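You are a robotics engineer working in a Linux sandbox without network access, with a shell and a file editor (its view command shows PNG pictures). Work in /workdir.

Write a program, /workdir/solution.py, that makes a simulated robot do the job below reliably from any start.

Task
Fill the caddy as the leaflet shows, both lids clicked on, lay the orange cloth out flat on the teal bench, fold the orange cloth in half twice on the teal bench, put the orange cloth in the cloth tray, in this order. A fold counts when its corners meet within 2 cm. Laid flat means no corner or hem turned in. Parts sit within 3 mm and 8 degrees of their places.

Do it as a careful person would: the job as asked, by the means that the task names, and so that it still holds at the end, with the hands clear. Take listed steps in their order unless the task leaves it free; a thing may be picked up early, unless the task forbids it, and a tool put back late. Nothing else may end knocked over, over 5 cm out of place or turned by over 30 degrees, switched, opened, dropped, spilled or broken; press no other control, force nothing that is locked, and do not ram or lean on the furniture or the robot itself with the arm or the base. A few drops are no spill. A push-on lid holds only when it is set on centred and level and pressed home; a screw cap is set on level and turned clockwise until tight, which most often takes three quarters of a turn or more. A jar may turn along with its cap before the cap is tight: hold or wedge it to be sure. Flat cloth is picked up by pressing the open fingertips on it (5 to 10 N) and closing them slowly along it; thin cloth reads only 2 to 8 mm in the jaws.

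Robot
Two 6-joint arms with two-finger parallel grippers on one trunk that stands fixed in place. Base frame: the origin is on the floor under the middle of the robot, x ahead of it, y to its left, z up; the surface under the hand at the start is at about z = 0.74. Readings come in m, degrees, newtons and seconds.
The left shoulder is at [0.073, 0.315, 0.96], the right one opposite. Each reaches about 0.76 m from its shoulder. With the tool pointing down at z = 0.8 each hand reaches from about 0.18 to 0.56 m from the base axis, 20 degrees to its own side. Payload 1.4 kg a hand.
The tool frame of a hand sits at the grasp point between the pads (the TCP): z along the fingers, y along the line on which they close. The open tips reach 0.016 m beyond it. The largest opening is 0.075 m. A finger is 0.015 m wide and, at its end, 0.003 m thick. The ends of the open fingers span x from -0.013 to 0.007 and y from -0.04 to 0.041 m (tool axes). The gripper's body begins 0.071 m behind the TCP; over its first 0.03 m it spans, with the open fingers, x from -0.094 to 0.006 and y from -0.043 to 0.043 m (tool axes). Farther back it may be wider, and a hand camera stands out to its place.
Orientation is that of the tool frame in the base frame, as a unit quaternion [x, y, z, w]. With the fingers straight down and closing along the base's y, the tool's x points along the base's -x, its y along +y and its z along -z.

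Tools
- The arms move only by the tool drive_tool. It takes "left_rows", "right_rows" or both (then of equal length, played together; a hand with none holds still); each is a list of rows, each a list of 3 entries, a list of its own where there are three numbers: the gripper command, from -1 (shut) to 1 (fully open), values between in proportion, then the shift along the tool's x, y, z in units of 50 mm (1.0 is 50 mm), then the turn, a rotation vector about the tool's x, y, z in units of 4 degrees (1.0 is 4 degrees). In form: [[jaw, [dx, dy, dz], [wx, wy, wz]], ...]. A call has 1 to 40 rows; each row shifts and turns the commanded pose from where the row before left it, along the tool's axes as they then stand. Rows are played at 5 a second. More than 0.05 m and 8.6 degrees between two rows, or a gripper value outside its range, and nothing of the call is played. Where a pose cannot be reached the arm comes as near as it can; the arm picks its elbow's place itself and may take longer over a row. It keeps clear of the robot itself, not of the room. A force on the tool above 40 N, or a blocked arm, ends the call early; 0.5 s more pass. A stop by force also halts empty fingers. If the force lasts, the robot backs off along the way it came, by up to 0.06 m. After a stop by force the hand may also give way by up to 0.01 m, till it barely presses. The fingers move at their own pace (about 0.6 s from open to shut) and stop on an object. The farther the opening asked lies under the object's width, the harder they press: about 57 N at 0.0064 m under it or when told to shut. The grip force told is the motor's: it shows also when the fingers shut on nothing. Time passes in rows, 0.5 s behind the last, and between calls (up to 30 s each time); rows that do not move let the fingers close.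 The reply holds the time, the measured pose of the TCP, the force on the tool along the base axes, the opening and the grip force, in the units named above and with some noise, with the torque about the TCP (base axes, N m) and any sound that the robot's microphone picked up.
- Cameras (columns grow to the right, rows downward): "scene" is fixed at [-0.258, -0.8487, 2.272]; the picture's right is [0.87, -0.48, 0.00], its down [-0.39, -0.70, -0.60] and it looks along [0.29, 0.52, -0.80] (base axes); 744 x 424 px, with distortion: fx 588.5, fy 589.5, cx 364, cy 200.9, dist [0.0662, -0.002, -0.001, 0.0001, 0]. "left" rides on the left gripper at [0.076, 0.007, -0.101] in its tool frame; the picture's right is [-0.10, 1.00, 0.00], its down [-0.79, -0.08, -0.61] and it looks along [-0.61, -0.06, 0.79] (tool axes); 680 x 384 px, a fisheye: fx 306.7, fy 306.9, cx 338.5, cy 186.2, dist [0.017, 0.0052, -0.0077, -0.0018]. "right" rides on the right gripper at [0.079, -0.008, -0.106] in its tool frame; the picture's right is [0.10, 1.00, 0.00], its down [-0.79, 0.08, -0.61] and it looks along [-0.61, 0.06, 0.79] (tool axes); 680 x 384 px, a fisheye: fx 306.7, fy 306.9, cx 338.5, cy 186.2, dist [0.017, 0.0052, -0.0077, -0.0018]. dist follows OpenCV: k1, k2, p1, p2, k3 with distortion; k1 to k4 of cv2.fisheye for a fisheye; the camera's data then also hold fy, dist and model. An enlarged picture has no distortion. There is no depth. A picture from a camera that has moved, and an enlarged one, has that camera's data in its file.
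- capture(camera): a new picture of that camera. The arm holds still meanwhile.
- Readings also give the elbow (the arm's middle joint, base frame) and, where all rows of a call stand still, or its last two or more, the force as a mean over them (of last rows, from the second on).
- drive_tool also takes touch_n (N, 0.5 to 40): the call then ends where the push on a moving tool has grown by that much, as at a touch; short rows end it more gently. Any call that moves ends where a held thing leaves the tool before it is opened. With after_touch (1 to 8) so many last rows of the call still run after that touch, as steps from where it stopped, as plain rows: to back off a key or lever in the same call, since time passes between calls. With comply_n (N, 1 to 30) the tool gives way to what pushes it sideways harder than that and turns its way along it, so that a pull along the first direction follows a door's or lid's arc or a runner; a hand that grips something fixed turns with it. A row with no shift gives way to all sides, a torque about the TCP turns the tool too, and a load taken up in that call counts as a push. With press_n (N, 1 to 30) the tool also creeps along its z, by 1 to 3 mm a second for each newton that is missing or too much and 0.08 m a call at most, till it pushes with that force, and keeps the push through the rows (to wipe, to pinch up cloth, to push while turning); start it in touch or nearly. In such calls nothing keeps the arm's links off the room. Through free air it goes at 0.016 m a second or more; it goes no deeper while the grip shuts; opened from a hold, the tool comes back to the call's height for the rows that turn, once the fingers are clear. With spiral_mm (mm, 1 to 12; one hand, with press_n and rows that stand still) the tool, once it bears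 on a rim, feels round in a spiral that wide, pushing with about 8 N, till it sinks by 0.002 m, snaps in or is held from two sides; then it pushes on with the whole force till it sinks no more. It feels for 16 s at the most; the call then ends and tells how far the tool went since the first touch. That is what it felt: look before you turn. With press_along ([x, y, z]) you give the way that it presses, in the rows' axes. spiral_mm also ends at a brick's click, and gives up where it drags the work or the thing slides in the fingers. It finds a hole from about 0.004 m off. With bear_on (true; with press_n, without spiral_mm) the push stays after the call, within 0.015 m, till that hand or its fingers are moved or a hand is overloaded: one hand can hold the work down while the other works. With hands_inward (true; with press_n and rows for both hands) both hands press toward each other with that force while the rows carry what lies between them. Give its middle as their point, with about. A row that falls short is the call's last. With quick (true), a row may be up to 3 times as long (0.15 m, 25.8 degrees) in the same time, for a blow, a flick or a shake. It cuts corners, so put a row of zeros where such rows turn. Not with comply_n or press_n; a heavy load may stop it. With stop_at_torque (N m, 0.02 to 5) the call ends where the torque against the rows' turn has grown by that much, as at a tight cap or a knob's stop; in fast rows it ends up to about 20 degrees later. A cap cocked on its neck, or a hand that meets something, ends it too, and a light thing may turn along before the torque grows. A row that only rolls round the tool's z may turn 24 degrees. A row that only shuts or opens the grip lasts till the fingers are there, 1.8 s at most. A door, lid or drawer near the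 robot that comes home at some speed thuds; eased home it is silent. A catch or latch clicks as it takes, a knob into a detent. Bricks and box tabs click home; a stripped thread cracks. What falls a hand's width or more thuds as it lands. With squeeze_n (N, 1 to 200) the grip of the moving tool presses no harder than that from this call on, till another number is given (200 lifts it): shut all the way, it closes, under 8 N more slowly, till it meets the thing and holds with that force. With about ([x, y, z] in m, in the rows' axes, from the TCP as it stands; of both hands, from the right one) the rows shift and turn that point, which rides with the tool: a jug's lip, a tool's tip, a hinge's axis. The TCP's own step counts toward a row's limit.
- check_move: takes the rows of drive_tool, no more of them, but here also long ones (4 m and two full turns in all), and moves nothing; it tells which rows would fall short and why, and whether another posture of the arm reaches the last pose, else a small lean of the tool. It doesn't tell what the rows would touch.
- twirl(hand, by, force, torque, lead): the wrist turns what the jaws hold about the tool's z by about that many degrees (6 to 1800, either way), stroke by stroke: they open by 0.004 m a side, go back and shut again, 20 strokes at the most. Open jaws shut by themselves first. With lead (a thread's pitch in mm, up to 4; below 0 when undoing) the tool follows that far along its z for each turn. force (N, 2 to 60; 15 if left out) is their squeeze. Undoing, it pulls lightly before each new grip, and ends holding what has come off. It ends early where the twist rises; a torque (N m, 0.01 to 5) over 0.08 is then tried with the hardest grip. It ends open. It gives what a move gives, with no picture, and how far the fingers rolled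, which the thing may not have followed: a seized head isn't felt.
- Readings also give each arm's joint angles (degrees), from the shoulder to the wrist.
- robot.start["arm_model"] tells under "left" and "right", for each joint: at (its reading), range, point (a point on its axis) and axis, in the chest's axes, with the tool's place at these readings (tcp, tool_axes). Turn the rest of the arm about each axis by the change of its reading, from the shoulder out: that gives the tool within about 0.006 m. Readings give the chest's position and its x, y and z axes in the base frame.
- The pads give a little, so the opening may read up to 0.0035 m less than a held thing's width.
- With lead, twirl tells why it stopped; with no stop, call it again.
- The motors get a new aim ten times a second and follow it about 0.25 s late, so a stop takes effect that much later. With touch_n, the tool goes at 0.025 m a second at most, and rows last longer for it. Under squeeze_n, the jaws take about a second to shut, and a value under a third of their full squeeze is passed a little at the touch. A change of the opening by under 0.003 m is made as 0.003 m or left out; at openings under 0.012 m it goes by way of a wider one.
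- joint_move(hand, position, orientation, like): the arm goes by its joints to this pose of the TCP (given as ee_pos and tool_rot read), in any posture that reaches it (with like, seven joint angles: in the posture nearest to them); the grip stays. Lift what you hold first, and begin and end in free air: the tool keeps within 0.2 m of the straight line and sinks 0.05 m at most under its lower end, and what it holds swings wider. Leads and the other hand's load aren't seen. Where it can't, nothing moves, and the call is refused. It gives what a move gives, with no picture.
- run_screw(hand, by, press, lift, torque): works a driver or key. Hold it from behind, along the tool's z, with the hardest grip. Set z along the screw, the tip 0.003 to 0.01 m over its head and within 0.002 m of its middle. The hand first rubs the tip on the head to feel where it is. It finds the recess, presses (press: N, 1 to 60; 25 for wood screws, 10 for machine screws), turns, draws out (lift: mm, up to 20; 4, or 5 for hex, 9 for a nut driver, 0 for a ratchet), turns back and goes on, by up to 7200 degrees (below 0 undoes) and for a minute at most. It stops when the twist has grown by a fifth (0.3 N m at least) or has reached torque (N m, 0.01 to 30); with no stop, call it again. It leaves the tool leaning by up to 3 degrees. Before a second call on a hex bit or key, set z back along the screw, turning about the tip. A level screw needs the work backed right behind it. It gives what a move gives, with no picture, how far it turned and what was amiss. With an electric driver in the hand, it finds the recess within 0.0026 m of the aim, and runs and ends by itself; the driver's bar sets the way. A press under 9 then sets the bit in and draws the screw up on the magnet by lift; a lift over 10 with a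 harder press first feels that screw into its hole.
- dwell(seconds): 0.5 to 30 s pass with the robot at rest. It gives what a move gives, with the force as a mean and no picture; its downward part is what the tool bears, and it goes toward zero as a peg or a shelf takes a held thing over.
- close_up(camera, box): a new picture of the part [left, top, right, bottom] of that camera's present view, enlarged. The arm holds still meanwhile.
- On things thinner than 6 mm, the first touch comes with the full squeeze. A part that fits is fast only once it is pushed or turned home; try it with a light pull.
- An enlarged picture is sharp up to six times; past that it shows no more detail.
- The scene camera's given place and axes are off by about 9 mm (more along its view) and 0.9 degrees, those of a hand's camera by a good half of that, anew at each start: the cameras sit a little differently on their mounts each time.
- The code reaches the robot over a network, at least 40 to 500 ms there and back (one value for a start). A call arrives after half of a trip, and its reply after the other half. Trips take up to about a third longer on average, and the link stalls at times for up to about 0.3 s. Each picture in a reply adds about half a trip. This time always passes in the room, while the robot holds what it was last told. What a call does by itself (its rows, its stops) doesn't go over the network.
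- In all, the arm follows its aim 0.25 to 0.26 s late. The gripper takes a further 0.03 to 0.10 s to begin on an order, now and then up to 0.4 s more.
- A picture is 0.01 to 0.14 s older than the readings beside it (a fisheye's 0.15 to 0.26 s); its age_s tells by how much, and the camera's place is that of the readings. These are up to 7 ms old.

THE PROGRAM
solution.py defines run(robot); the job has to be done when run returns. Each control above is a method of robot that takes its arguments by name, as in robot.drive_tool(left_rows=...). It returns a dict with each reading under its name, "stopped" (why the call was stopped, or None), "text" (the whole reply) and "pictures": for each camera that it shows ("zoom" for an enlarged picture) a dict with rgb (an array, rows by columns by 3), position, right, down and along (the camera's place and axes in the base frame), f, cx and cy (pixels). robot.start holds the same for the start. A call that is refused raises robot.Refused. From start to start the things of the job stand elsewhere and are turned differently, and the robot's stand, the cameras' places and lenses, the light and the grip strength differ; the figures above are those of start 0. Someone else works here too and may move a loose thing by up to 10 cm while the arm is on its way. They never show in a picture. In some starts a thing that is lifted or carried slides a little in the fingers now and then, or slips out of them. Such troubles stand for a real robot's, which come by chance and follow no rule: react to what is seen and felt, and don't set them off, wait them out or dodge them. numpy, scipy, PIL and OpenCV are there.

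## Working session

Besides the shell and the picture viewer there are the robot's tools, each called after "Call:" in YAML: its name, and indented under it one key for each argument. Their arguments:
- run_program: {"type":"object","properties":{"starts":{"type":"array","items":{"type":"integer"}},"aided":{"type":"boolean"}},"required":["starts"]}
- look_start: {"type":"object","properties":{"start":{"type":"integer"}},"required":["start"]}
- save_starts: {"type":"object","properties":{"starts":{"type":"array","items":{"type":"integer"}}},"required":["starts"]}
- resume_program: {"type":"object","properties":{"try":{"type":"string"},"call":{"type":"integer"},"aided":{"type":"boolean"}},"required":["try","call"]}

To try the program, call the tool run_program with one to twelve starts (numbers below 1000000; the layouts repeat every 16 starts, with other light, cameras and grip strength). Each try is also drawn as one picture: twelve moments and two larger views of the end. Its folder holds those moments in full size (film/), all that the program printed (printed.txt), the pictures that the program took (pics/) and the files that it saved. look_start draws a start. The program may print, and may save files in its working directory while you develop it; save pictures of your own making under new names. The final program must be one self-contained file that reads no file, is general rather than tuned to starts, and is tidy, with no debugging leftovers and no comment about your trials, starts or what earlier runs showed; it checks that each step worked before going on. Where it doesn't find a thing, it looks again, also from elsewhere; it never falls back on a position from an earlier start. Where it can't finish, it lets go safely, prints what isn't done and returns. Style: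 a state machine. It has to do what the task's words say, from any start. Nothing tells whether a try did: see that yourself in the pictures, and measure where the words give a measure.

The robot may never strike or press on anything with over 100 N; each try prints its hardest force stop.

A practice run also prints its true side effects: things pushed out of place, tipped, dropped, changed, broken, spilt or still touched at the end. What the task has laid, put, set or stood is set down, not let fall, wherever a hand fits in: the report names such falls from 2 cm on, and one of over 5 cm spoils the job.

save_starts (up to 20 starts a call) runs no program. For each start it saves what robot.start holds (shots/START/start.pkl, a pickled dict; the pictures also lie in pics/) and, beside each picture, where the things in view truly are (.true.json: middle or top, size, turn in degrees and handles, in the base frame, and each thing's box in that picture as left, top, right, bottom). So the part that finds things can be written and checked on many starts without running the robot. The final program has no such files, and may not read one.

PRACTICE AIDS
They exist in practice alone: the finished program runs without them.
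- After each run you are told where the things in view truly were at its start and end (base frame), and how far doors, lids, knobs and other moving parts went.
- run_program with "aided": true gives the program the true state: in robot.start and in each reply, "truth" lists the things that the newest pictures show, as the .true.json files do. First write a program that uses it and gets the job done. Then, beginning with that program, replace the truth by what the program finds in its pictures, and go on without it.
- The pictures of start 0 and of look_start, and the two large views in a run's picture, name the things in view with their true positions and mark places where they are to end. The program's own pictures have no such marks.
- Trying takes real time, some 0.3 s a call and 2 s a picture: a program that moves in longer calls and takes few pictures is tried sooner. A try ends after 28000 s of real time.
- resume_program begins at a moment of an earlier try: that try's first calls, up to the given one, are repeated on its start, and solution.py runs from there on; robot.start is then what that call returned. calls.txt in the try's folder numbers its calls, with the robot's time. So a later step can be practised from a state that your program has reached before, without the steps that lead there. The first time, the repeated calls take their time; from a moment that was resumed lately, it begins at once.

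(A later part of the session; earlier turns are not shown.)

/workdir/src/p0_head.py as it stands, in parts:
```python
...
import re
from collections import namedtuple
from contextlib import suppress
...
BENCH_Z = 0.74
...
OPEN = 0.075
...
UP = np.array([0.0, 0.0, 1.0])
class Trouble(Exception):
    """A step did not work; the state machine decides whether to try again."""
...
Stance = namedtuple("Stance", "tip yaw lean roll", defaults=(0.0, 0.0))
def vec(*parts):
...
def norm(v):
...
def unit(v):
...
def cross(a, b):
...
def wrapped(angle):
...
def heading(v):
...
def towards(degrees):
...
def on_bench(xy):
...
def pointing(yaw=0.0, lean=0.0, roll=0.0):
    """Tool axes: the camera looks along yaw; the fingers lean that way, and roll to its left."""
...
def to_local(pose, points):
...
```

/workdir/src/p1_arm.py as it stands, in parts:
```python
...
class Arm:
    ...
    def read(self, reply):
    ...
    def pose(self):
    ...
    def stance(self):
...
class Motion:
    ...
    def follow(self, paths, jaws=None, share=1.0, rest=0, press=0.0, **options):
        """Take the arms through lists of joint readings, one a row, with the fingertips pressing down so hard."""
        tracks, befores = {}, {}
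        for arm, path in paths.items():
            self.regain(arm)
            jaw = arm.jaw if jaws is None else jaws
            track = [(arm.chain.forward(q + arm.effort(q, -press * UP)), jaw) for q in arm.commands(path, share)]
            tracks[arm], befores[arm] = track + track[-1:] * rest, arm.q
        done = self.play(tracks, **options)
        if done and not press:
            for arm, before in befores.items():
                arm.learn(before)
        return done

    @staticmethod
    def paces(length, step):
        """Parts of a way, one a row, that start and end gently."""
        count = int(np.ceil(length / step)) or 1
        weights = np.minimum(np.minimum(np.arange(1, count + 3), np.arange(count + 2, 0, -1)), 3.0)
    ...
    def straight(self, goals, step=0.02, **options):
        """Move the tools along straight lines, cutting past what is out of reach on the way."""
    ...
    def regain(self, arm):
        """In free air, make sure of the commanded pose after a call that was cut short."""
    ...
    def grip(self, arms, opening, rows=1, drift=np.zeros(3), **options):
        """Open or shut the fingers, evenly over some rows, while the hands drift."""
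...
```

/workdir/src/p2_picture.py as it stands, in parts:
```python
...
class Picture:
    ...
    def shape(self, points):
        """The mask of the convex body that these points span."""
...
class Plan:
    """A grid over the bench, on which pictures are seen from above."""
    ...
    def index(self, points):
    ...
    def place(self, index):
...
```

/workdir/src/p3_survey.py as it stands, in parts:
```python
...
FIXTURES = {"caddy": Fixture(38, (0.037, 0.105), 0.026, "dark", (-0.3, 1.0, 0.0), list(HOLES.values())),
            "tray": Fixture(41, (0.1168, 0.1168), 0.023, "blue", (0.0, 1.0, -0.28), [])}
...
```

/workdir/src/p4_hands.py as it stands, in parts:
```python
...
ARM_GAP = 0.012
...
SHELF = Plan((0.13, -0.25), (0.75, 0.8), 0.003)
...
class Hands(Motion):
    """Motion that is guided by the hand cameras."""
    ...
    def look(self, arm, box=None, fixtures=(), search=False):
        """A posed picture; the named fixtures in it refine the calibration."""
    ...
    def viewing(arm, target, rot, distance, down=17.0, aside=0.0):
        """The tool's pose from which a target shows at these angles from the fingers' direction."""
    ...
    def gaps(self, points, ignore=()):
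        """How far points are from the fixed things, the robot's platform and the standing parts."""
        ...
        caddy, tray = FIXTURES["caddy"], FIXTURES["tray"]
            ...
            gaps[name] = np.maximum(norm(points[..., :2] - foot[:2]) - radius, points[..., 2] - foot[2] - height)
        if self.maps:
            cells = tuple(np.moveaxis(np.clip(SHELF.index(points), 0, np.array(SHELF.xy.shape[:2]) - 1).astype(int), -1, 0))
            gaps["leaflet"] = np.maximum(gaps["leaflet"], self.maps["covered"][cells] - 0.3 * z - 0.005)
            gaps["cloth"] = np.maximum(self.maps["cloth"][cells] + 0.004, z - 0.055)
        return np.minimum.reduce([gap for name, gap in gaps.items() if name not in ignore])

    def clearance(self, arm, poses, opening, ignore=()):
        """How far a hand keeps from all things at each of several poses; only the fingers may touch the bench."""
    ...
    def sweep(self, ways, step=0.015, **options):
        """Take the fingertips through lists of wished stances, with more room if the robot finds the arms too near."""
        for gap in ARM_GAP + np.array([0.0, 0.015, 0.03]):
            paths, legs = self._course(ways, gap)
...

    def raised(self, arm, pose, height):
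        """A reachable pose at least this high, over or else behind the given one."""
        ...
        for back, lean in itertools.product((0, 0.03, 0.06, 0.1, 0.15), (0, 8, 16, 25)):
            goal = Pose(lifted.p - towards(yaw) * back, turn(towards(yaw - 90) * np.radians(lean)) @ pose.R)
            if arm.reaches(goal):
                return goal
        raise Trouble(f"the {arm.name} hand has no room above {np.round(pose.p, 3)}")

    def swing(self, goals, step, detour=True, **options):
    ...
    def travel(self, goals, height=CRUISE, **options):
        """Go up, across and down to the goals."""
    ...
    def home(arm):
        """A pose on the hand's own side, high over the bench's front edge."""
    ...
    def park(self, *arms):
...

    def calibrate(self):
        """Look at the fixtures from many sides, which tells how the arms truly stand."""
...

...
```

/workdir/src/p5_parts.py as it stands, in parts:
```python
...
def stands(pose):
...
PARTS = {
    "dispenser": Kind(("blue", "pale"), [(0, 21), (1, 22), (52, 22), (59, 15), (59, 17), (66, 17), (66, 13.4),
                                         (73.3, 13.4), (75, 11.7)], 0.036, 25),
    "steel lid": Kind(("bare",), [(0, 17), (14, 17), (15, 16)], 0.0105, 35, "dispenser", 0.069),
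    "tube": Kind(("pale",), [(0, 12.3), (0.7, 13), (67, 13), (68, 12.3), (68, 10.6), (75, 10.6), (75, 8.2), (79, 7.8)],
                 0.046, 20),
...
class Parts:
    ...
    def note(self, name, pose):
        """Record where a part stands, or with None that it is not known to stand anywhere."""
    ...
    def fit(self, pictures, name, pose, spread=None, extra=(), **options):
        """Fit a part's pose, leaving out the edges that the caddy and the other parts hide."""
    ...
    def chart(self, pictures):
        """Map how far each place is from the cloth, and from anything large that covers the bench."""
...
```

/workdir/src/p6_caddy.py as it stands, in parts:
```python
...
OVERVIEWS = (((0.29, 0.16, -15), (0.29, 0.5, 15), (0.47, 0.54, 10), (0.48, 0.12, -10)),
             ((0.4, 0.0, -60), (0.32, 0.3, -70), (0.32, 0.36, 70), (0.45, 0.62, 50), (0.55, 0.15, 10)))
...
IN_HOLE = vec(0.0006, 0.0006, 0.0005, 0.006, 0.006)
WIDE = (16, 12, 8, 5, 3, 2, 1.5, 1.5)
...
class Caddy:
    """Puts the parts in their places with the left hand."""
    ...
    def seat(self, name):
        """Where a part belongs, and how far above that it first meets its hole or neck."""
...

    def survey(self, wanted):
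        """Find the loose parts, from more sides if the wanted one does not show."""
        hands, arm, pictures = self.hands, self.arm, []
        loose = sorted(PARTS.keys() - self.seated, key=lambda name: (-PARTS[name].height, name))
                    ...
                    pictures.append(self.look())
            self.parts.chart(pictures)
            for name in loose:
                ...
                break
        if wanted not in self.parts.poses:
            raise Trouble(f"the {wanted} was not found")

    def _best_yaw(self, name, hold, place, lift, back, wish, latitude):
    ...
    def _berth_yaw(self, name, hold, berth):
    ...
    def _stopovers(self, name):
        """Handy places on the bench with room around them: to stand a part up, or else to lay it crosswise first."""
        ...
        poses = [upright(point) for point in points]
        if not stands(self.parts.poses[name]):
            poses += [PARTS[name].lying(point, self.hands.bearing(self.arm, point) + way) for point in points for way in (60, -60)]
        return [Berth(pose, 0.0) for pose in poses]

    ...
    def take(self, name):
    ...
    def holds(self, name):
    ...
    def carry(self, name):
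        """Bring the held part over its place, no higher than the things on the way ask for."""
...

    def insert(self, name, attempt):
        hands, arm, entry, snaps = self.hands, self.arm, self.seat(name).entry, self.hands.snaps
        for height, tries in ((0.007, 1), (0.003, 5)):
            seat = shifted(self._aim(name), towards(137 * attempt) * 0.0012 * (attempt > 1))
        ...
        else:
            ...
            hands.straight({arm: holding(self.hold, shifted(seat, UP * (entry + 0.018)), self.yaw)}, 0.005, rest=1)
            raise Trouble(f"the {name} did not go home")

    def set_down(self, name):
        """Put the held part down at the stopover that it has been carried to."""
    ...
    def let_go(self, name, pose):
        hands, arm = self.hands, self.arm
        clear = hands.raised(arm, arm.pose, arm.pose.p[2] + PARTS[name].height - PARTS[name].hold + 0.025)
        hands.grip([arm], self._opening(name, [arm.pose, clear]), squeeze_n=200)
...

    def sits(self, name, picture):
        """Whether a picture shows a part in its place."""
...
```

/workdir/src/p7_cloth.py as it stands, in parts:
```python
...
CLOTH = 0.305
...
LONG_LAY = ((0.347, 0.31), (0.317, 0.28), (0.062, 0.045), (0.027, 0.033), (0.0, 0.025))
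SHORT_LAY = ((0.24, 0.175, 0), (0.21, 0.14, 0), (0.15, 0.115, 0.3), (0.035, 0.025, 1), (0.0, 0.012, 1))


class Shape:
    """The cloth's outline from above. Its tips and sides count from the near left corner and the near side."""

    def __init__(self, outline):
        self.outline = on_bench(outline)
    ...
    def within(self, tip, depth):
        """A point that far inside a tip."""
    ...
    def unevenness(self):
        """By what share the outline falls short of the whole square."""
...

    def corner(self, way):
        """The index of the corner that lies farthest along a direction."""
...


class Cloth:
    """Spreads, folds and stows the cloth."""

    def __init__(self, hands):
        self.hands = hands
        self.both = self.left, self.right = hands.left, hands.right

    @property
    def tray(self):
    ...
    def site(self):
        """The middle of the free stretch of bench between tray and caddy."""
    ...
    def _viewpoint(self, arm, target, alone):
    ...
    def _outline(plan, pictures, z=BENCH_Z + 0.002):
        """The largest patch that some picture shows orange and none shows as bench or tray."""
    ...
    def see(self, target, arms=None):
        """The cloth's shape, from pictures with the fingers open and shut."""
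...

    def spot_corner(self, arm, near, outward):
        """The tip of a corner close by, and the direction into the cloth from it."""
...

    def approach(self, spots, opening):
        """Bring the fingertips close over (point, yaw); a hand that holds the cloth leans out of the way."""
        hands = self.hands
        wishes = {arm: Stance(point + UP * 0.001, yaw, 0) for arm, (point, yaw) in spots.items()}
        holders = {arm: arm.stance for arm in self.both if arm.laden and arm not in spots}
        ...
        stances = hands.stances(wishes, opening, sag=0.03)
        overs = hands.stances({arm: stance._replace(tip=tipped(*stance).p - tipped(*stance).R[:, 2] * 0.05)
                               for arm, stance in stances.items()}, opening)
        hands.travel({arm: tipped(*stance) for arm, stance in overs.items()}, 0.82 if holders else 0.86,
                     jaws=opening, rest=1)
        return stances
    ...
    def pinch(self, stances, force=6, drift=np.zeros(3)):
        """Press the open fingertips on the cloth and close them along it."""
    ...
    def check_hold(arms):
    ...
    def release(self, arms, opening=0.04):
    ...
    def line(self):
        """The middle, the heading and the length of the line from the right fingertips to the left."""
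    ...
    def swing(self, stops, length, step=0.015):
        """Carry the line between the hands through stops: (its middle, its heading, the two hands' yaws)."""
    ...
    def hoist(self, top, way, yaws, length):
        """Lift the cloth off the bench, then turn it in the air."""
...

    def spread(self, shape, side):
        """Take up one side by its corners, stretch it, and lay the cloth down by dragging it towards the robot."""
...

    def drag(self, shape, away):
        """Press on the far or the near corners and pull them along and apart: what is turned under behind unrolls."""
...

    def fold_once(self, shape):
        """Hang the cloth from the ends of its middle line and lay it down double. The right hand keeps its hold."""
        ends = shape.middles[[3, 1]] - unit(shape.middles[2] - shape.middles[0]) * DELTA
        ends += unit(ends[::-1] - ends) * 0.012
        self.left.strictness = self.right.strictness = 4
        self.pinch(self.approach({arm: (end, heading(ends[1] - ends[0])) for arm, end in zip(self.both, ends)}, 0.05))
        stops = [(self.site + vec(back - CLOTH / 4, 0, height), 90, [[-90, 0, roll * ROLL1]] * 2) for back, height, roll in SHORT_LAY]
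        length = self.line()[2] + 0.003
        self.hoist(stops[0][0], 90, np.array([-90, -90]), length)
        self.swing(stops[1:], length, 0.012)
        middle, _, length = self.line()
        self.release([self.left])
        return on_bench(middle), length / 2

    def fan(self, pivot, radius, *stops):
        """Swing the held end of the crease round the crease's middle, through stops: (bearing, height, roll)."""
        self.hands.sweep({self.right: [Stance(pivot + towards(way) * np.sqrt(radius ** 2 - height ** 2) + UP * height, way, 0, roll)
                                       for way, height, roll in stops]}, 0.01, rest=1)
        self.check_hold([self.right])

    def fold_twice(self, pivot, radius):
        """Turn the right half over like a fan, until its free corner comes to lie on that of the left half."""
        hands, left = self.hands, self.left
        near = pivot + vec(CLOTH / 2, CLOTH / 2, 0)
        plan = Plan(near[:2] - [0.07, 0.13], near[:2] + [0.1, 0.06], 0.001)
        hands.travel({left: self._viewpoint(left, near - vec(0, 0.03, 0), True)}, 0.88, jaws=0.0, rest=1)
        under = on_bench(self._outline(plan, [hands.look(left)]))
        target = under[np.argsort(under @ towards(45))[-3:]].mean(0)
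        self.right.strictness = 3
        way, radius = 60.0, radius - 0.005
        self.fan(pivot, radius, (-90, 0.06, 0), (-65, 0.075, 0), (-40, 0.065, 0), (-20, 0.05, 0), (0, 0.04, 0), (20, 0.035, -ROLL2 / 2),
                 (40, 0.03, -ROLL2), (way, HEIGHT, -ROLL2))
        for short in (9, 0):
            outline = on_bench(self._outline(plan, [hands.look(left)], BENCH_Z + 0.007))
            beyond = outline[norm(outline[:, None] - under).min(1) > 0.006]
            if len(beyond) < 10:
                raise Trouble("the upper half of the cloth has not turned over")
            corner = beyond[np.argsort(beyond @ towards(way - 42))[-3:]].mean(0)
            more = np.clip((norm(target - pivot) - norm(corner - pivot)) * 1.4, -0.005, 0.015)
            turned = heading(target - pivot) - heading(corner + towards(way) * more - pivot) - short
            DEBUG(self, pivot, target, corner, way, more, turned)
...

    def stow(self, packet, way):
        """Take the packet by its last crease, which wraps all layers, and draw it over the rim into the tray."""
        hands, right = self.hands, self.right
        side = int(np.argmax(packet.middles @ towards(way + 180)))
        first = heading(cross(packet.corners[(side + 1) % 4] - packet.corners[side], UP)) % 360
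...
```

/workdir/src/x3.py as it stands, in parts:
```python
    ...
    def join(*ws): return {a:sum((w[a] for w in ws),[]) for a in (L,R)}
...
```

View /workdir/v/a.png

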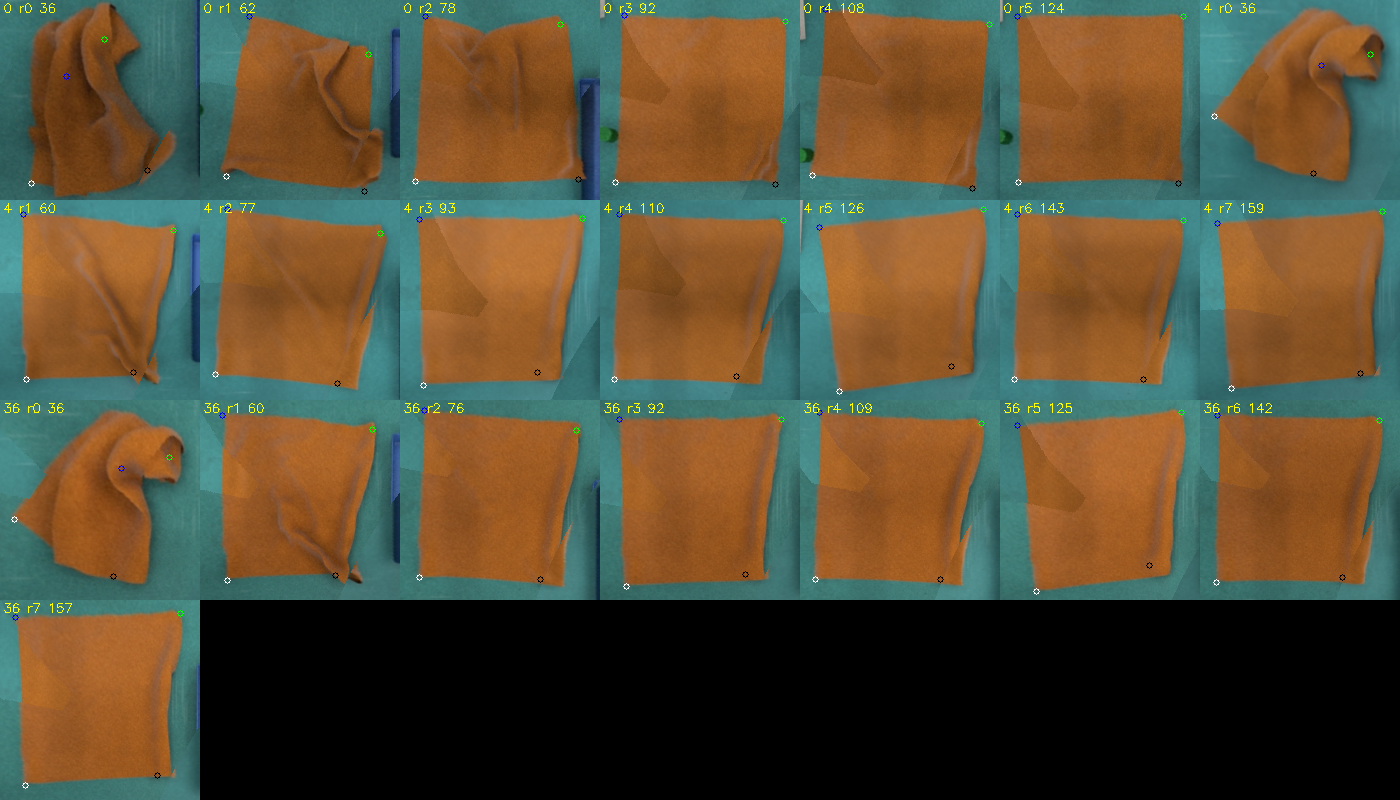

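```bash
cd /workdir/src; cat p3_survey.py; cat ../dev/dry.sh; cat ../dev/dryc.sh; ls ../dev
```

```text
# ---------------------------------------------------- calibration and fixtures

Fixture = namedtuple("Fixture", "index half height colour contrast holes")
HOLES = {"dispenser": (0.004, 0.0638, 0.02275), "tube": (0.004, 0.0159, 0.01375),
         "dropper": (0.004, -0.024, 0.01575), "blower": (0.004, -0.0679, 0.01775)}
FIXTURES = {"caddy": Fixture(38, (0.037, 0.105), 0.026, "dark", (-0.3, 1.0, 0.0), list(HOLES.values())),
            "tray": Fixture(41, (0.1168, 0.1168), 0.023, "blue", (0.0, 1.0, -0.28), [])}
ARM_MEAN = vec(np.zeros(12), np.radians([3.0, -0.4]), np.zeros(5))
ARM_SPREAD = vec([0.005] * 3, np.radians([0.3] * 3), np.radians([0.4, 0.4, 0.9, 2.6, 1.4, 1.2, 3.5, 0.4]),
                 [0.007, 0.004, 0.003], np.radians([0.3, 0.3]))
PICTURE_SPREAD = vec([0.0006] * 3, np.radians([0.15] * 3))
FIXTURE_SPREAD = vec(0.02, 0.02, 0.2)
REACHES = (9, 7, 5, 4, 3, 2, 1.5, 1.5)
SURPRISE = 50
BENCH = Plan((0.1, -0.75), (0.9, 0.9), 0.004)


def box_outline(fixture, eye):
    """The silhouette of a fixture, in its own axes, as seen from a point."""
    corners = [vec(a * fixture.half[0], b * fixture.half[1], 0) for a, b in ((1, 1), (-1, 1), (-1, -1), (1, -1))]
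    outward = [towards(angle) for angle in (90, 180, 270, 0)]
    facing = [(eye - corner) @ out > 0 for corner, out in zip(corners, outward)]
    top, spare, parts = UP * fixture.height, 0.003 if fixture.holes else 0.015, []
    for i, corner in enumerate(corners):
        lift, inward = (0, UP) if facing[i] else (top, -outward[i])
        parts.append(segment(corner + lift, corners[(i + 1) % 4] + lift, inward, 0.005, spare))
        if fixture.holes and facing[i] != facing[i - 1]:
            parts.append(segment(corner, corner + top, -outward[i - 1 if facing[i] else i], 0.005))
    return joined(parts)


def finger_outline():
    """The silhouette of the open fingers from the hand's camera, in tool axes."""
    pad = OPEN / 2
    corners = np.array([(-0.038, pad, -0.0297), (-0.0072, pad, TIP), (0.006, pad, TIP), (0.006, 0.0404, TIP),
                        (0.006, 0.0452, -0.012), (0.006, 0.0567, -0.0397)])
    inward = np.array([(1, 0, 0), (0, 0, -1), (0, 0, -1), (0, -1, 0), (0, -1, 0)], float)
    return joined([segment(a * mirror, b * mirror, way * mirror, 0.0015, 0.001)
                   for mirror in ([1, 1, 1], [1, -1, 1]) for a, b, way in zip(corners, corners[1:], inward)])


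class Survey:
    """Joint estimate of how the arms and their cameras truly sit and of where caddy and tray stand.

    For each arm the state holds the camera's shift and turn on its mount and the errors of the joints;
    for each fixture it holds x, y and yaw.
    """

    def __init__(self, arms):
        self.first = {arm: 19 * i for i, arm in enumerate(arms)}
        self.state = vec(ARM_MEAN, ARM_MEAN, np.zeros(6))
        self.spread = np.diag(vec(ARM_SPREAD, ARM_SPREAD, FIXTURE_SPREAD, FIXTURE_SPREAD) ** 2)
        self.known = set()
        self._share()

    def pose_of(self, name, state=None):
        x, y, yaw = (self.state if state is None else state)[FIXTURES[name].index:][:3]
        return Pose(vec(x, y, BENCH_Z), turn(UP * yaw))

    def loosen(self, name, share):
        """Allow for a fixture having been nudged."""
        part = slice(FIXTURES[name].index, FIXTURES[name].index + 3)
        self.spread[part, part] += np.diag((FIXTURE_SPREAD * share) ** 2)

    def _aim(self, picture, state):
        """Give a picture the poses of its tool and its camera; the last six values are its own error."""
        arm, own = picture.arm, state[self.first[picture.arm]:][:19]
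        tool = arm.true_pose(picture.q, own[6:])
        picture.tool = Pose(tool.p + state[-6:-3], turn(state[-3:]) @ tool.R)
        picture.pose = Pose(to_world(picture.tool, picture.mount.p + own[:3]),
                            picture.tool.R @ turn(own[3:6]) @ picture.mount.R)

    def adopt(self, picture, arm):
        """Pose a fresh picture by the calibration and mask the gripper in it."""
        read = arm.chain.forward(arm.q)
        picture.arm, picture.q = arm, arm.q
        picture.mount = Pose(to_local(read, picture.pose.p), read.R.T @ picture.pose.R)
        self._aim(picture, vec(self.state, np.zeros(6)))
        picture.unmasked, picture.opening = picture.clear, arm.width
        self._mask(picture)
        return picture

    def _mask(self, picture):
        picture.clear = picture.unmasked.copy()
        doubt = np.sqrt(np.diag(self.spread)[self.first[picture.arm]:][:3].mean())
        for points in finger_points(picture.opening, 0.001 + doubt):
            for part in (points[:18], points[9:]):
                picture.hide(to_world(picture.tool, part))
        picture.hide(to_world(picture.tool, block([-0.1, -0.06, -0.13], [0.007, 0.06, -0.062 + doubt], 6)))

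    def _slopes(self, picture, edges, name, state):
        """How the edges' misses depend on the state."""
        arm, first, g = picture.arm, self.first[picture.arm], edges.slopes
        slopes = np.zeros((len(g), len(state)))
        swivel = np.cross(edges.points - picture.pose.p, g)
        slopes[:, first:first + 6] = -np.hstack([g @ picture.tool.R, swivel @ picture.tool.R])
        if name is not None:
            twist = -np.hstack([g, np.cross(edges.points - picture.tool.p, g)])
            slopes[:, first + 6:first + 19] = twist @ arm.error_jacobian(picture.q)
            slopes[:, -6:] = twist
            index = FIXTURES[name].index
            slopes[:, index:index + 2] = g[:, :2]
            slopes[:, index + 2] = np.cross(edges.points - self.pose_of(name, state).p, g)[:, 2]
        return slopes

    def _prior(self):
        return vec(self.state, np.zeros(6)), block_diag(np.linalg.inv(self.spread), np.diag(PICTURE_SPREAD ** -2))

    def _accept(self, picture, state, information):
        self.state, self.spread = state[:-6], np.linalg.inv(information)[:-6, :-6]
        self._aim(picture, state)
        self._share()

    def _share(self):
        for arm, first in self.first.items():
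            arm.errors = self.state[first + 6:first + 19]

    def observe_fingers(self, picture):
        """Refine a camera's place on its mount by the open fingers. False if they were not made out."""
        mean, information = self._prior()
        state, green, picture.clear = mean.copy(), picture.mix(0, 1, 0), picture.unmasked
        for reach in (40, 25, 15, 9, 5, 3, 2, 1.5):
            self._aim(picture, state)
            edges = picture.edges(green, placed(picture.tool, finger_outline()), reach, 3)
            slopes = self._slopes(picture, edges, None, state)
            step, total = robust_step(edges.misses, slopes, state - mean, information, reach / 3, 0.4 * reach)
            state += step
        found = np.sum(np.abs(edges.misses + slopes @ step) < 0.6) > 0.75 * len(finger_outline().points)
        self._accept(picture, *((state, total) if found else (mean, information)))
        self._mask(picture)
        return found

    def match(self, picture, name):
        """Where a fixture's footprint matches a picture best, as x, y and yaw."""
        fixture = FIXTURES[name]
        inside = picture.colour(fixture.colour).astype(np.float32)
        body, teal = (BENCH.view(picture, image, BENCH_Z + fixture.height / 2)
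                      for image in (inside, picture.colour("teal")))
        size = int((np.hypot(*fixture.half) + 0.04) / BENCH.cell)
        grid = np.moveaxis(np.indices((2 * size + 1,) * 2) - size, 0, -1) * BENCH.cell
        best = (-np.inf, None)
        for yaw in np.radians(np.arange(-90, 90, 3) if fixture.holes else np.arange(-45, 45, 3)):
            beyond = (np.abs(grid @ turn(UP * yaw)[:2, :2]) - fixture.half).max(-1)
            core, rim = np.float32(beyond < 0), np.float32((beyond > 0.004) & (beyond < 0.03))
            core, rim = core / core.sum(), rim / rim.sum()
            score = (cv2.filter2D(body, -1, core - rim, borderType=cv2.BORDER_CONSTANT)
                     + cv2.filter2D(teal, -1, 0.7 * rim - core, borderType=cv2.BORDER_CONSTANT))
            cell = np.unravel_index(score.argmax(), score.shape)
            if score[cell] > best[0]:
                best = score[cell], vec(BENCH.place(cell), yaw)
        return best[1] if best[0] > 0.6 else None

    def _fit(self, picture, name, mean, information, start, reaches, least=110):
        """Fit the state to a fixture's edges; gives the share of the edges that agree, state and information."""
        fixture, state = FIXTURES[name], start.copy()
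        contrast, green = picture.mix(*fixture.contrast), picture.mix(0, 1, 0)
        for reach in reaches:
            self._aim(picture, state)
            pose = self.pose_of(name, state)
            outline = box_outline(fixture, to_local(pose, picture.pose.p))
            found = [picture.edges(contrast, placed(pose, outline), reach * picture.zoom, 1.5)]
            if fixture.holes and reach < 6:
                rims = joined([circle(vec(x, y, fixture.height), radius) for x, y, radius in fixture.holes])
                found.append(picture.edges(green, placed(pose, rims), reach * picture.zoom, 1.0))
            misses = np.hstack([edges.misses for edges in found]) / picture.zoom
            slopes = np.vstack([self._slopes(picture, edges, name, state) for edges in found]) / picture.zoom
            step, total = robust_step(misses, slopes, state - mean, information, reach / 3, 0.25 * reach)
            state += step
        agree = np.sum(np.abs(misses + slopes @ step) < 0.6)
        if (state - mean) @ information @ (state - mean) > SURPRISE:
            agree = 0
        return agree / max(sum(edges.tried for edges in found), least), state, total

    def observe(self, picture, name, search=True):
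        """Refine the state by a fixture that a picture shows. False if it was not made out."""
        before, fits = (picture.tool, picture.pose), []
        if name in self.known:
            mean, information = self._prior()
            fits.append(self._fit(picture, name, mean, information, mean, REACHES, 40))
            picture.tool, picture.pose = before
        place = self.match(picture, name) if search and not (fits and fits[0][0] > 0.8) else None
        if place is not None:
            period = 2 * np.pi if FIXTURES[name].holes else np.pi / 2
            for yaw in np.arange(place[2], place[2] + period - 0.1, np.pi):
                yaw += period * np.round((self.state[FIXTURES[name].index + 2] - yaw) / period)
                fits.append(self._refit(picture, name, vec(place[:2], yaw)))
            picture.tool, picture.pose = before
        share, state, information = max(fits, key=lambda fit: fit[0], default=(0, None, None))
        if share < (0.65 if name in self.known else 0.8):
            return False
        self._accept(picture, state, information)
        self.known.add(name)
        return True

    def _refit(self, picture, name, place):
        """Fit from a place found anew: as the calibration's error if that explains it, else as a move."""
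        part = slice(FIXTURES[name].index, FIXTURES[name].index + 3)
        mean, information = self._prior()
        free_mean, free = mean.copy(), self.spread.copy()
        free_mean[part], free[part, :], free[:, part] = place, 0, 0
        free[part, part] = np.diag(FIXTURE_SPREAD ** 2)
        free_information = information.copy()
        free_information[:-6, :-6] = np.linalg.inv(free)
        _, state, total = moved = self._fit(picture, name, free_mean, free_information, free_mean, REACHES)
        if name not in self.known:
            return moved
        state = state - np.linalg.solve(total - free_information + information,
                                        information @ (state - mean) - free_information @ (state - free_mean))
        if (state - mean) @ information @ (state - mean) > SURPRISE:
            return moved
        return self._fit(picture, name, mean, information, state, REACHES[2:])
for k in "$@"; do b=$((k%16)); n=$(ls ../runs/018_start$b/ck* | grep -o 'ck[0-9]*' | tr -d ck); echo "== $k"; K=$k python3 fake.py 018_start$b $n v | grep -E "${G:-EXC|calls|UNRE|pinch}" | cut -c1-${W:-60} | awk '{printf "%s | ", $0} END {print ""}'; done
one(){ K=$1 python3 fake.py 018_start0 $(ls ../runs/018_start0/ck* | grep -o 'ck[0-9]*' | tr -d ck) v | grep -E "EXC|UNR|taken|carried|open|calls" | awk -v k=$1 'BEGIN{printf "%s: ",k} /taken/{printf "%s %s>",substr($1,1,3),$(NF-6)} /carried/{printf "%s",$3} /open/{printf " o%s | ",$2} /EXC|UNR|calls/{printf "%s ",$0} END{print ""}' | cut -c1-330; }
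for k in "$@"; do one $k; done
D.pkl
M.pkl
S.pkl
S2.pkl
a1.py
a10.py
a2.py
a3.py
a4.py
a5.py
a6.py
a7.py
a8.py
a9.py
arm0.py
c1.py
cam.py
cap.py
cap2.py
cap3.py
cap4.py
cap5.py
cap6.py
cap7.py
cap8.py
cap9.py
cf.py
cg.py
ch.py
cl.py
clothA.pkl
cuts.py
cv.sh
det.py
dry.sh
dryc.sh
e1.py
e2.py
e3.py
e4.py
fake.py
ff.py
fit0.py
fitv.py
fv.py
gap.pkl
gap.py
gap2.py
gap3.py
ins.sh
k1.py
kin.py
lag.py
lf.py
lib.py
lv.py
lying.py
pk.py
poses.pkl
pp.py
prof.py
prof2.py
reach.py
reachtest.py
rel.py
rep.py
s1.py
s10.py
s2.py
s3.py
s4.py
s5.py
s6.py
s7.py
s8.py
s9.py
seen.py
sheet.py
show.py
top.py
tv.py
```

```bash
cd /workdir/src; cp p7_cloth.py old7h.txt; python3 - <<'E'
import re
s=open('p7_cloth.py').read()
def sub(a,b,new):
    global s
    i=s.index(a); j=s.index(b,i) if b else len(s)
    s=s[:i]+new+s[j:]
sub('SHORT_LAY =','\n\n\nclass Shape','SHORT_LAY = ((0.24, 0.175), (0.21, 0.14), (0.15, 0.115), (0.035, 0.025), (0.0, 0.012))\nFAN = ((-90, 0.06, 0), (-65, 0.075, 0), (-40, 0.065, 0), (-20, 0.05, 0), (0, 0.04, 0), (20, 0.035, -18), (40, 0.03, -35),\n       (62, 0.022, -35))')
sub('    def corner(self, way):','class Cloth','''    def is_quarter(self):
        """Whether the outline is the square that two good folds leave."""
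        return 0.21 < self.area / CLOTH ** 2 < 0.29 and np.all(np.abs(self.lengths - CLOTH / 2) < 0.02)


''')
s=s.replace('''        self.both = self.left, self.right = hands.left, hands.right
''','''        self.both = self.left, self.right = hands.left, hands.right
        self.last_held = None
''')
sub('    def spot_corner','    def approach','')
sub('    def spread(self','    def drag(','''    def _hem_holds(self, shape):
        """Ways to hold one side by its ends, the best first: a long side, not the one last held, that needs little turning."""
        options = []
        for side, away in itertools.product(range(4), (False, True)):
            ends, mirror = shape.tips[[(side + away) % 4, (side + 1 - away) % 4]], -1 if away else 1
            spin = np.degrees(wrapped(np.radians(90 - heading(ends[0] - ends[1]))))
            spots = {arm: (shape.within(end, 0.018), yaw * mirror - spin / 2)
                     for arm, end, yaw in zip(self.both, ends, (-45, 45))}
            if abs(spin) < 100:
                cost = 0.0006 * abs(spin) - min(norm(ends[0] - ends[1]), CLOTH) + 0.12 * (side == self.last_held)
                options.append((cost, spots, spin, away))
        return sorted(options, key=lambda option: option[0])

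    def spread(self, shape):
        """Take up one side by its ends, stretch it, and lay the cloth down by drawing it over the bench."""
        for _, spots, spin, away in self._hem_holds(shape):
            with suppress(Trouble):
                stances = self.approach(spots, 0.05)
                break
        else:
            raise Trouble("there is no way to take up the cloth")
        self.pinch(stances)
        self.last_held, mirror = (2, -1) if away else (0, 1)
        yaws = np.clip([arm.stance.yaw + spin for arm in self.both], -100, 100)
        top, easy, length = self.site + UP * 0.32, np.array([-30.0, 30.0]) * mirror, self.line()[2]
        self.hoist(top, 90, easy, length)
        while length < CLOTH - 0.028 and length - self.line()[2] < 0.01:
            length = min(length + 0.024, CLOTH - 0.028)
            self.swing([(top, 90, easy)], length, 0.02)
        middle = self.site + vec(0.06 * away, 0, 0)
        self.swing([(middle + vec((back - 0.137) * mirror, 0, height), 90, easy if height > 0.1 else yaws)
                    for back, height in LONG_LAY], self.line()[2])
        self.release(self.both)
        return middle

''')
sub('    def fold_once','    def stow','''    def fold_once(self, shape):
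        """Hang the cloth from the ends of its middle line and lay it down double. The right hand keeps its hold."""
        ends = shape.middles[[3, 1]] - unit(shape.middles[2] - shape.middles[0]) * 0.004
        ends += unit(ends[::-1] - ends) * 0.012
        self.left.strictness = self.right.strictness = 4
        self.pinch(self.approach({arm: (end, heading(ends[1] - ends[0])) for arm, end in zip(self.both, ends)}, 0.05))
        yaws, length = np.array([-90, -90]), self.line()[2] + 0.003
        stops = [(self.site + vec(back - CLOTH / 4, 0, height), 90, yaws) for back, height in SHORT_LAY]
        self.hoist(*stops[0], length)
        self.swing(stops[1:], length, 0.012)
        middle, _, length = self.line()
        self.release([self.left])
        return on_bench(middle), length / 2

    def fan(self, pivot, *stops):
        """Swing the held end of the crease round the crease's middle, through stops: (radius, bearing, height, roll)."""
        self.hands.sweep({self.right: [Stance(pivot + towards(way) * radius + UP * height, way, 0, roll)
                                       for radius, way, height, roll in stops]}, 0.01, rest=1)
        self.check_hold([self.right])

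    def fold_twice(self, pivot, radius):
        """Turn the right half over like a fan, until its free corner comes to lie on that of the left half."""
        hands, left, near = self.hands, self.left, pivot + vec(0.138, CLOTH / 2, 0)
        plan = Plan(near[:2] - [0.07, 0.13], near[:2] + [0.11, 0.06], 0.001)
        hands.travel({left: self._viewpoint(left, near + vec(0.05, -0.09, 0), True)}, 0.88, jaws=0.0, rest=1)
        under = on_bench(self._outline(plan, [hands.look(left)]))
        target = farthest(under, 45)
        if norm(target - near) > 0.025:
            raise Trouble("the first fold is askew")
        self.right.strictness = 3
        self.fan(pivot, *[(np.sqrt((radius - 0.005) ** 2 - stop[1] ** 2), *stop) for stop in FAN])
        for short in (10, 0):
            held = on_bench(self.right.stance.tip)
            outline = on_bench(self._outline(plan, [hands.look(left)], BENCH_Z + 0.012))
            beyond = outline[norm(outline[:, None] - under).min(1) > 0.008]
            corner = farthest(beyond, heading(held - pivot) - 42) if len(beyond) > 10 else held
            width = cross(corner - held, unit(held - pivot))[2]
            if abs(width - 0.138) > 0.025:
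                raise Trouble("the upper half of the cloth has not turned over cleanly")
            reach = np.sqrt(norm(target - pivot) ** 2 - width ** 2)
            way = heading(target - pivot) + heading((reach, width)) - short
            self.fan(pivot, (np.clip(reach - 0.005, radius - 0.01, radius + 0.012), way, *FAN[-1][1:]))
        self.release([self.right])
        self.left.strictness = self.right.strictness = 1
        return (pivot + target) / 2

''')
s=s.replace('''

class Shape:''','''

def farthest(points, way):
    """The end of an outline in a direction."""
    return points[np.argsort(points @ towards(way))[-3:]].mean(0)


class Shape:''')
s=s.replace('def stow(self, packet, way):','def stow(self, packet):').replace('side = int(np.argmax(packet.middles @ towards(way + 180)))','side = int(np.argmin(packet.middles[:, 1]))')
s+='''
    def in_tray(self, packet):
        return np.abs(to_local(self.tray, packet.outline)[:, :2]).max() < FIXTURES["tray"].half[0] - 0.004

    def put_down(self):
        """Lay what the hands still hold on the bench, and let go."""
        hands = self.hands
        self.left.strictness = self.right.strictness = 1
        holders = {arm: arm.stance for arm in self.both if arm.laden and arm.stance.tip[2] > BENCH_Z + 0.05}
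        with suppress(Trouble):
            hands.park(*[arm for arm in self.both if holders and not arm.laden])
        with suppress(Trouble):
            hands.sweep({arm: [stance._replace(tip=vec(self.site[0] - 0.1, np.clip(
                stance.tip[1], self.site[1] - 0.14, self.site[1] + 0.14), BENCH_Z + 0.03))] for arm, stance in holders.items()})
        for arm in self.both:
            hands.regain(arm)
        hands.grip(self.both, 0.04, 4)
'''
open('p7_cloth.py','w').write(s)

s=open('p4_hands.py').read()
old=s[s.index('        if self.maps:\n'):s.index('        return np.minimum.reduce([gap for name')]
new='''        cells = tuple(np.moveaxis(np.clip(SHELF.index(points), 0, np.array(SHELF.xy.shape[:2]) - 1).astype(int), -1, 0))
        if "covered" in self.maps:
            gaps["leaflet"] = np.maximum(gaps["leaflet"], self.maps["covered"][cells] - 0.3 * z - 0.005)
        if "cloth" in self.maps:
            gaps["cloth"] = np.maximum(self.maps["cloth"][cells] + 0.004, z - 0.055)
'''
s=s.replace(old,new)
s=s.replace('''        """Take the fingertips through lists of wished stances, with more room if the robot finds the arms too near."""
        for gap in ARM_GAP + np.array([0.0, 0.015, 0.03]):''','''        """Take the fingertips through lists of wished stances, with more room if the robot finds the arms too near."""
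        for gap in ARM_GAP + np.array([0.0, 0.015, 0.03]):''')
open('p4_hands.py','w').write(s)

s=open('p7_cloth.py').read()
old=s[s.index('        holders = {arm: arm.stance for arm in self.both if arm.laden and arm.stance.tip'):s.index('        for arm in self.both:\n            hands.regain')]
new='''        spots = {arm: self.site + vec(-0.1, np.clip(arm.stance.tip[1] - self.site[1], -0.14, 0.14), 0.03)
                 for arm in self.both if arm.laden and arm.stance.tip[2] > BENCH_Z + 0.05}
        with suppress(Trouble):
            if len(spots) == 1:
                hands.park(*(arm for arm in self.both if not arm.laden))
            if spots:
                hands.sweep({arm: [arm.stance._replace(tip=spot)] for arm, spot in spots.items()})
'''
s=s.replace(old,new)
s=s.replace('''        """Bring the fingertips close over (point, yaw); a hand that holds the cloth leans out of the way."""''','''        """Bring the fingertips close over their (point, yaw); gives the stances in which they will touch."""''')
old=s[s.index('        wishes = {arm: Stance(point + UP * 0.001'):s.index('        overs = hands.stances(')]
s=s.replace(old,'''        stances = hands.stances({arm: Stance(point + UP * 0.001, yaw) for arm, (point, yaw) in spots.items()}, opening, 0.03)
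''')
s=s.replace('''stance in overs.items()}, 0.82 if holders else 0.86,
                     jaws=opening, rest=1)''','''stance in overs.items()}, 0.86, jaws=opening, rest=1)''')
open('p7_cloth.py','w').write(s)

s=open('p6_caddy.py').read()
s=s.replace('''    def survey(self, wanted):
        """Find the loose parts, from more sides if the wanted one does not show."""''','''    def survey(self):
        """Find the loose parts, from more sides if one of them does not show."""''')
s=s.replace('''        if wanted not in self.parts.poses:
            raise Trouble(f"the {wanted} was not found")
''','')
s=s.replace('''        if not stands(self.parts.poses[name]):
            poses +=''','''        if name in self.parts.poses and not stands(self.parts.poses[name]):
            poses +=''')
s=s.replace('''    def insert(self, name, attempt):
''','''    def insert(self, name, attempt):
        """Lower the held part into its hole, or click it onto its neck. If that fails, lift it clear and give False."""
''')
s=s.replace('''            raise Trouble(f"the {name} did not go home")
''','''        return done

    def divert(self, name):
        """Send the held part to a stopover instead of its seat."""
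        self.spot = min(self._stopovers(name), key=lambda berth: self._berth_yaw(name, self.hold, berth)[0])
''')
s=s[:s.index('    def sits(')]+'''    def withdraw(self, name):
        """Lift the hand clear; unless it holds the part properly, it first lets go."""
        hands, arm = self.hands, self.arm
        if not self.holds(name):
            hands.grip([arm], min(arm.width + 0.008, OPEN), squeeze_n=200)
        self.parts.note(name, None)
        hands.straight({arm: hands.raised(arm, arm.pose, 0.9)}, 0.01)

    def sits(self, name):
        """Whether a part shows in its place, from where the hand is or else from one of two other sides."""
        hands, arm = self.hands, self.arm
        for yaw in (None, -40, 20):
            if yaw is not None:
                self._go_and_face(self.seat(name).pose.p, yaw, 0.26)
            if self.parts.fit([self.look()], name, self.seat(name).pose, IN_HOLE * 2, reaches=WIDE[3:])[1] > 0.4:
                return True
        return False
'''
s=s.replace('''        hands, arm = self.hands, self.arm
        for yaw in (None, -40, 20):''','''        for yaw in (None, -40, 20):''')
old=s[s.index('        hands, arm, pictures = self.hands, self.arm, []'):s.index('            self.parts.chart(pictures)')]
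s=s.replace(old,'''        pictures, loose = [], sorted(PARTS.keys() - self.seated, key=lambda name: (-PARTS[name].height, name))
        for views in OVERVIEWS:
            for x, y, yaw in views:
                if self._go_and_face(vec(x, y, BENCH_Z), yaw, 0.35):
                    pictures.append(self.look())
''')
s=s.replace('''    def survey(self):''','''    def _go_and_face(self, target, yaw, distance):
        """Take the camera to a view of a point. False if that is out of reach."""
        goals = (self.hands.viewing(self.arm, target, pointing(yaw, lean), distance) for lean in range(0, 50, 5))
        goal = next(filter(self.arm.comfortable, goals), None)
        if goal is not None:
            self.hands.travel({self.arm: goal}, 0.9, jaws=OPEN, rest=1)
        return goal is not None

    def survey(self):''')
open('p6_caddy.py','w').write(s)
s=open('p0_head.py').read()
s=s.replace('from collections import namedtuple','from collections import Counter, namedtuple').replace("@ pose.R\n\n\n\ndef joint","@ pose.R\n\n\ndef joint")
open('p0_head.py','w').write(s)
E
cat > p8_job.py <<'E'


# --------------------------------------------------------- the state machine

STEPS = ("fill the caddy", "lay the cloth out flat", "fold the cloth twice", "put the cloth in the tray")
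MOST_VISITS = {"calibrate": 3, "find_part": 5, "insert_part": 18, "inspect_cloth": 40, "spread_cloth": 12,
               "drag_cloth": 30, "fold_once": 5, "stow_cloth": 4}
SETBACKS = (Trouble, ValueError, IndexError, cv2.error)
SEARCH = ((0, 0), (0.12, 0), (0, 0.15), (0, -0.2))


class Job:
    """Each state does one thing, checks it and returns the state that follows. A setback leads to a recovery state."""

    def __init__(self, robot):
        self.hands = Hands(robot)
        self.caddy, self.cloth = Caddy(self.hands), Cloth(self.hands)
        self.steps_done, self.visits = 0, Counter()
        self.part, self.attempts = None, 0
        self.middle = self.shape = self.crease = None
        self.drags = self.misses = 0

    def run(self, state):
        while state is not None:
            name = state.__name__
            self.visits[name, self.part] += 1
            if self.visits[name, self.part] > MOST_VISITS.get(name, 12):
                print(f"Giving up: {name} has been tried too often.")
                state = self.finish
            try:
                state = state()
            except SETBACKS as setback:
                print(f"{name}: {setback}")
                state = self.recover_cloth if self.steps_done else self.recover_part if self.part else self.calibrate

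    def calibrate(self):
        self.hands.calibrate()
        return self.choose_part

    def choose_part(self):
        self.part = next((name for name in PARTS if name not in self.caddy.seated), None)
        self.attempts = 0
        if self.part is None:
            self.hands.maps.pop("cloth", None)
            self.steps_done, self.middle = 1, self.cloth.site
            return self.inspect_cloth
        return self.take_part if self.part in self.caddy.parts.poses else self.find_part

    def find_part(self):
        self.caddy.survey()
        if self.part in self.caddy.parts.poses:
            return self.take_part
        if PARTS[self.part].on == "caddy" and self.caddy.sits(self.part):
            self.caddy.seated.append(self.part)
            return self.choose_part
        raise Trouble(f"the {self.part} was not found")

    def take_part(self):
        self.caddy.take(self.part)
        return self.carry_part

    def carry_part(self):
        self.caddy.carry(self.part)
        return self.set_part_down if self.caddy.spot else self.insert_part

    def set_part_down(self):
        self.caddy.set_down(self.part)
        return self.take_part

    def insert_part(self):
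        if self.caddy.insert(self.part, self.attempts):
            return self.release_part
        self.attempts += 1
        if self.attempts < 6:
            return self.insert_part
        self.attempts = 0
        self.caddy.divert(self.part)
        return self.carry_part

    def release_part(self):
        """Let go of a part that was felt to go home. Should it not show there, see whether it has come out again."""
        caddy, part = self.caddy, self.part
        caddy.let_go(part, caddy.seat(part).pose)
        if not caddy.sits(part):
            caddy.survey()
            if part in caddy.parts.poses:
                return self.take_part
            print(f"The {part} was felt to go home, but could not be made out in its place.")
        caddy.seated.append(part)
        caddy.parts.note(part, caddy.seat(part).pose)
        return self.choose_part

    def recover_part(self):
        self.caddy.withdraw(self.part)
        return self.carry_part if self.caddy.holds(self.part) else self.find_part

    def inspect_cloth(self):
        """Decide by the cloth's outline whether it is flat, wants smoothing, or has to be taken up and spread."""
        self.steps_done, self.misses = 1, self.misses + 1
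        self.shape = shape = self.cloth.see(self.middle + vec(SEARCH[(self.misses - 1) % len(SEARCH)], 0))
        self.middle, self.misses = self.cloth.site, 0
        uneven, near = shape.unevenness(), shape.centre[0] < self.cloth.site[0] + 0.035
        if near and uneven < min(0.045 + 0.0015 * self.visits["inspect_cloth", None], 0.07):
            self.steps_done = 2
            return self.fold_once
        stuck = near and (self.drags >= 4 or self.drags >= 2 and uneven > 0.1)
        return self.spread_cloth if stuck or shape.area < 0.68 * CLOTH ** 2 else self.drag_cloth

    def spread_cloth(self):
        self.middle, self.drags = self.cloth.spread(self.shape), 0
        return self.inspect_cloth

    def drag_cloth(self):
        self.drags += 1
        self.middle = self.cloth.drag(self.shape, self.shape.centre[0] < self.cloth.site[0] + 0.035)
        return self.inspect_cloth

    def fold_once(self):
        self.crease = self.cloth.fold_once(self.shape)
        return self.fold_again

    def fold_again(self):
        self.middle = self.cloth.fold_twice(*self.crease)
        return self.inspect_packet

    def inspect_packet(self):
        self.shape = self.cloth.see(self.middle)
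        if not self.shape.is_quarter():
            raise Trouble("the cloth's corners do not meet")
        self.steps_done = 3
        return self.stow_cloth

    def stow_cloth(self):
        self.cloth.stow(self.shape)
        return self.inspect_tray

    def inspect_tray(self):
        self.shape = self.cloth.see(self.cloth.tray.p, [self.hands.right])
        if not self.cloth.in_tray(self.shape):
            raise Trouble("the cloth is not wholly in the tray")
        self.steps_done = 4
        return self.finish

    def recover_cloth(self):
        self.cloth.put_down()
        return self.inspect_packet if self.steps_done == 3 and self.visits["inspect_packet", None] < 4 else self.inspect_cloth

    def finish(self):
        """Set down whatever is still held, take the hands clear and tell what is left undone."""
        with suppress(*SETBACKS):
            if self.part and self.caddy.holds(self.part):
                self.caddy.divert(self.part)
                self.caddy.carry(self.part)
                self.caddy.set_down(self.part)
            elif 0 < self.steps_done < len(STEPS):
                self.cloth.put_down()
        with suppress(*SETBACKS):
            self.hands.park(self.hands.left, self.hands.right)
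        undone = STEPS[self.steps_done:]
        print("Not done: " + "; ".join(undone) + "." if undone else "The job is done.")


def run(robot):
    job = Job(robot)
    job.run(job.calibrate)
E
cat ../dev/fake.py; cat ../dev/show.py
```

```text
"""kinematic dry run: python3 fake.py RUN_START CALL"""
import sys,pickle,os,numpy as np,copy
from scipy.spatial.transform import Rotation as Ro
G={'__name__':'sol','FAKE':int(os.environ.get('K',0))}; exec(compile(open('/workdir/solution.py').read(),'solution.py','exec'),G)
class Fake:
    class Refused(Exception): pass
    def __init__(s,run,call):
        LOG=pickle.load(open(f'/workdir/runs/{run}/log.pkl','rb')); C=[e for e in LOG if e[0]=='call' and e[1]<=call]
        st=pickle.load(open('/workdir/shots/%d/start.pkl'%(int(run.split('start')[1])%16),'rb'))
        s.start={**st,**[e[4] for e in C if 'left_ee_pos' in e[4]][-1]}; s.start['pictures']=st['pictures']; s.t=0; s.n=0
        s.arms={n:G['Arm'](n,st) for n in ('left','right')}
        for a in s.arms.values(): a.read(s.start); a.told=a.chain.forward(a.q)
        s.truth=[t for e in C for t in e[4].get('truth',[])]
    def reply(s,**k):
        s.n+=1; r={'time_s':s.t,'stopped':None,'text':'','pictures':{},'truth':s.truth}
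        for n,a in s.arms.items():
            p=a.chain.forward(a.q); q=np.zeros(7); q[G['JOINTS']]=np.degrees(a.q)
            r.update({n+'_ee_pos':p.p,n+'_tool_rot':Ro.from_matrix(p.R).as_quat(),n+'_joint angles':q,n+'_width':max(a.jaw,.002),n+'_finger_force':0,n+'_force':np.zeros(3),n+'_torque':np.zeros(3)})
        r.update(k); return r
    def drive_tool(s,**k):
        for n,a in s.arms.items():
            rows=k.get(n+'_rows') or []
            for j,d,w in rows:
                a.told=G['Pose'](a.told.p+a.told.R@np.array(d)*.05,a.told.R@G['turn'](np.radians(w)*4)); a.jaw=(j+1)/2*.075
                q=a.chain.inverse(a.told)
                if a.chain.room(q)<-.01: print('UNREACHABLE',s.n,n,a.told.p)
                else: a.q=a.q+np.sign(q-a.q)*np.maximum(np.abs(q-a.q)-a.drag[1],0)
            if rows: dt=len(rows)*.2
        s.t+=dt+.8; return s.reply()
    def joint_move(s,hand,position,orientation,like=None):
        a=s.arms[hand]; a.told=G['Pose'](np.array(position),Ro.from_quat(orientation).as_matrix()); return s.reply()
    def dwell(s,seconds): s.t+=seconds; return s.reply()
    def pic(s,camera):
        d=dict(s.start['pictures'][camera])
        if camera in s.arms:
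            a=s.arms[camera]; t=a.chain.forward(a.q); R=t.R@a.mount.R
            d.update(position=t.p+t.R@a.mount.p,right=R[:,0],down=R[:,1],along=R[:,2])
        return d
    def capture(s,camera): return s.reply(pictures={camera:s.pic(camera)})
    def close_up(s,camera,box): return s.reply(pictures={'zoom':s.pic(camera)})
os.makedirs('/tmp/fake',exist_ok=True); os.chdir('/tmp/fake')
r=Fake(sys.argv[1],int(sys.argv[2])); G['run'](r); print('calls',r.n,'t %.0f'%r.t)
if len(sys.argv)>3: print(open('say.txt').read())
from lib import *
def load(run,start=None):
    d=glob.glob('/workdir/runs/%03d_start%s'%(run,'*' if start is None else start))[0]
    LOG=pickle.load(open(d+'/log.pkl','rb')); calls={e[1]:e for e in LOG if e[0]=='call'}; P={}
    for e in LOG:
        if e[0]=='look':
            r=calls[e[1]][4]; p=Picture(list(r['pictures'].values())[0]); p.pose=Pose(*e[3]); p.tool=Pose(*e[4]); p.opening=e[5]; p.state=e[6]; p.hand=e[2]; p.truth={t['name']:t for t in r.get('truth',[])}
            p.unmasked=p.clear.copy()
            for pts in finger_points(p.opening,.002):
                for part in (pts[:18],pts[9:]): p.hide(to_world(p.tool,part))
            p.hide(to_world(p.tool, block([-0.1, -0.06, -0.13], [0.007, 0.06, -0.061], 6)))
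            P[e[1]]=p
    return LOG,calls,P
if __name__=='__main__':
    LOG,calls,P=load(int(sys.argv[1]),sys.argv[2]); ims=[]
    for n,p in P.items():
        im=bgr(p); im[p.clear==0]//=2; sv=Survey([]); sv.state=p.state
        for name in FIXTURES:
            po=sv.pose_of(name); dots(im,p.project(placed(po,box_outline(FIXTURES[name],to_local(po,p.pose.p))).points),(0,0,255))
        cv2.putText(im,str(n),(5,28),0,1,(0,255,255),2); ims.append(im)
    sheet(ims,4,450)
```

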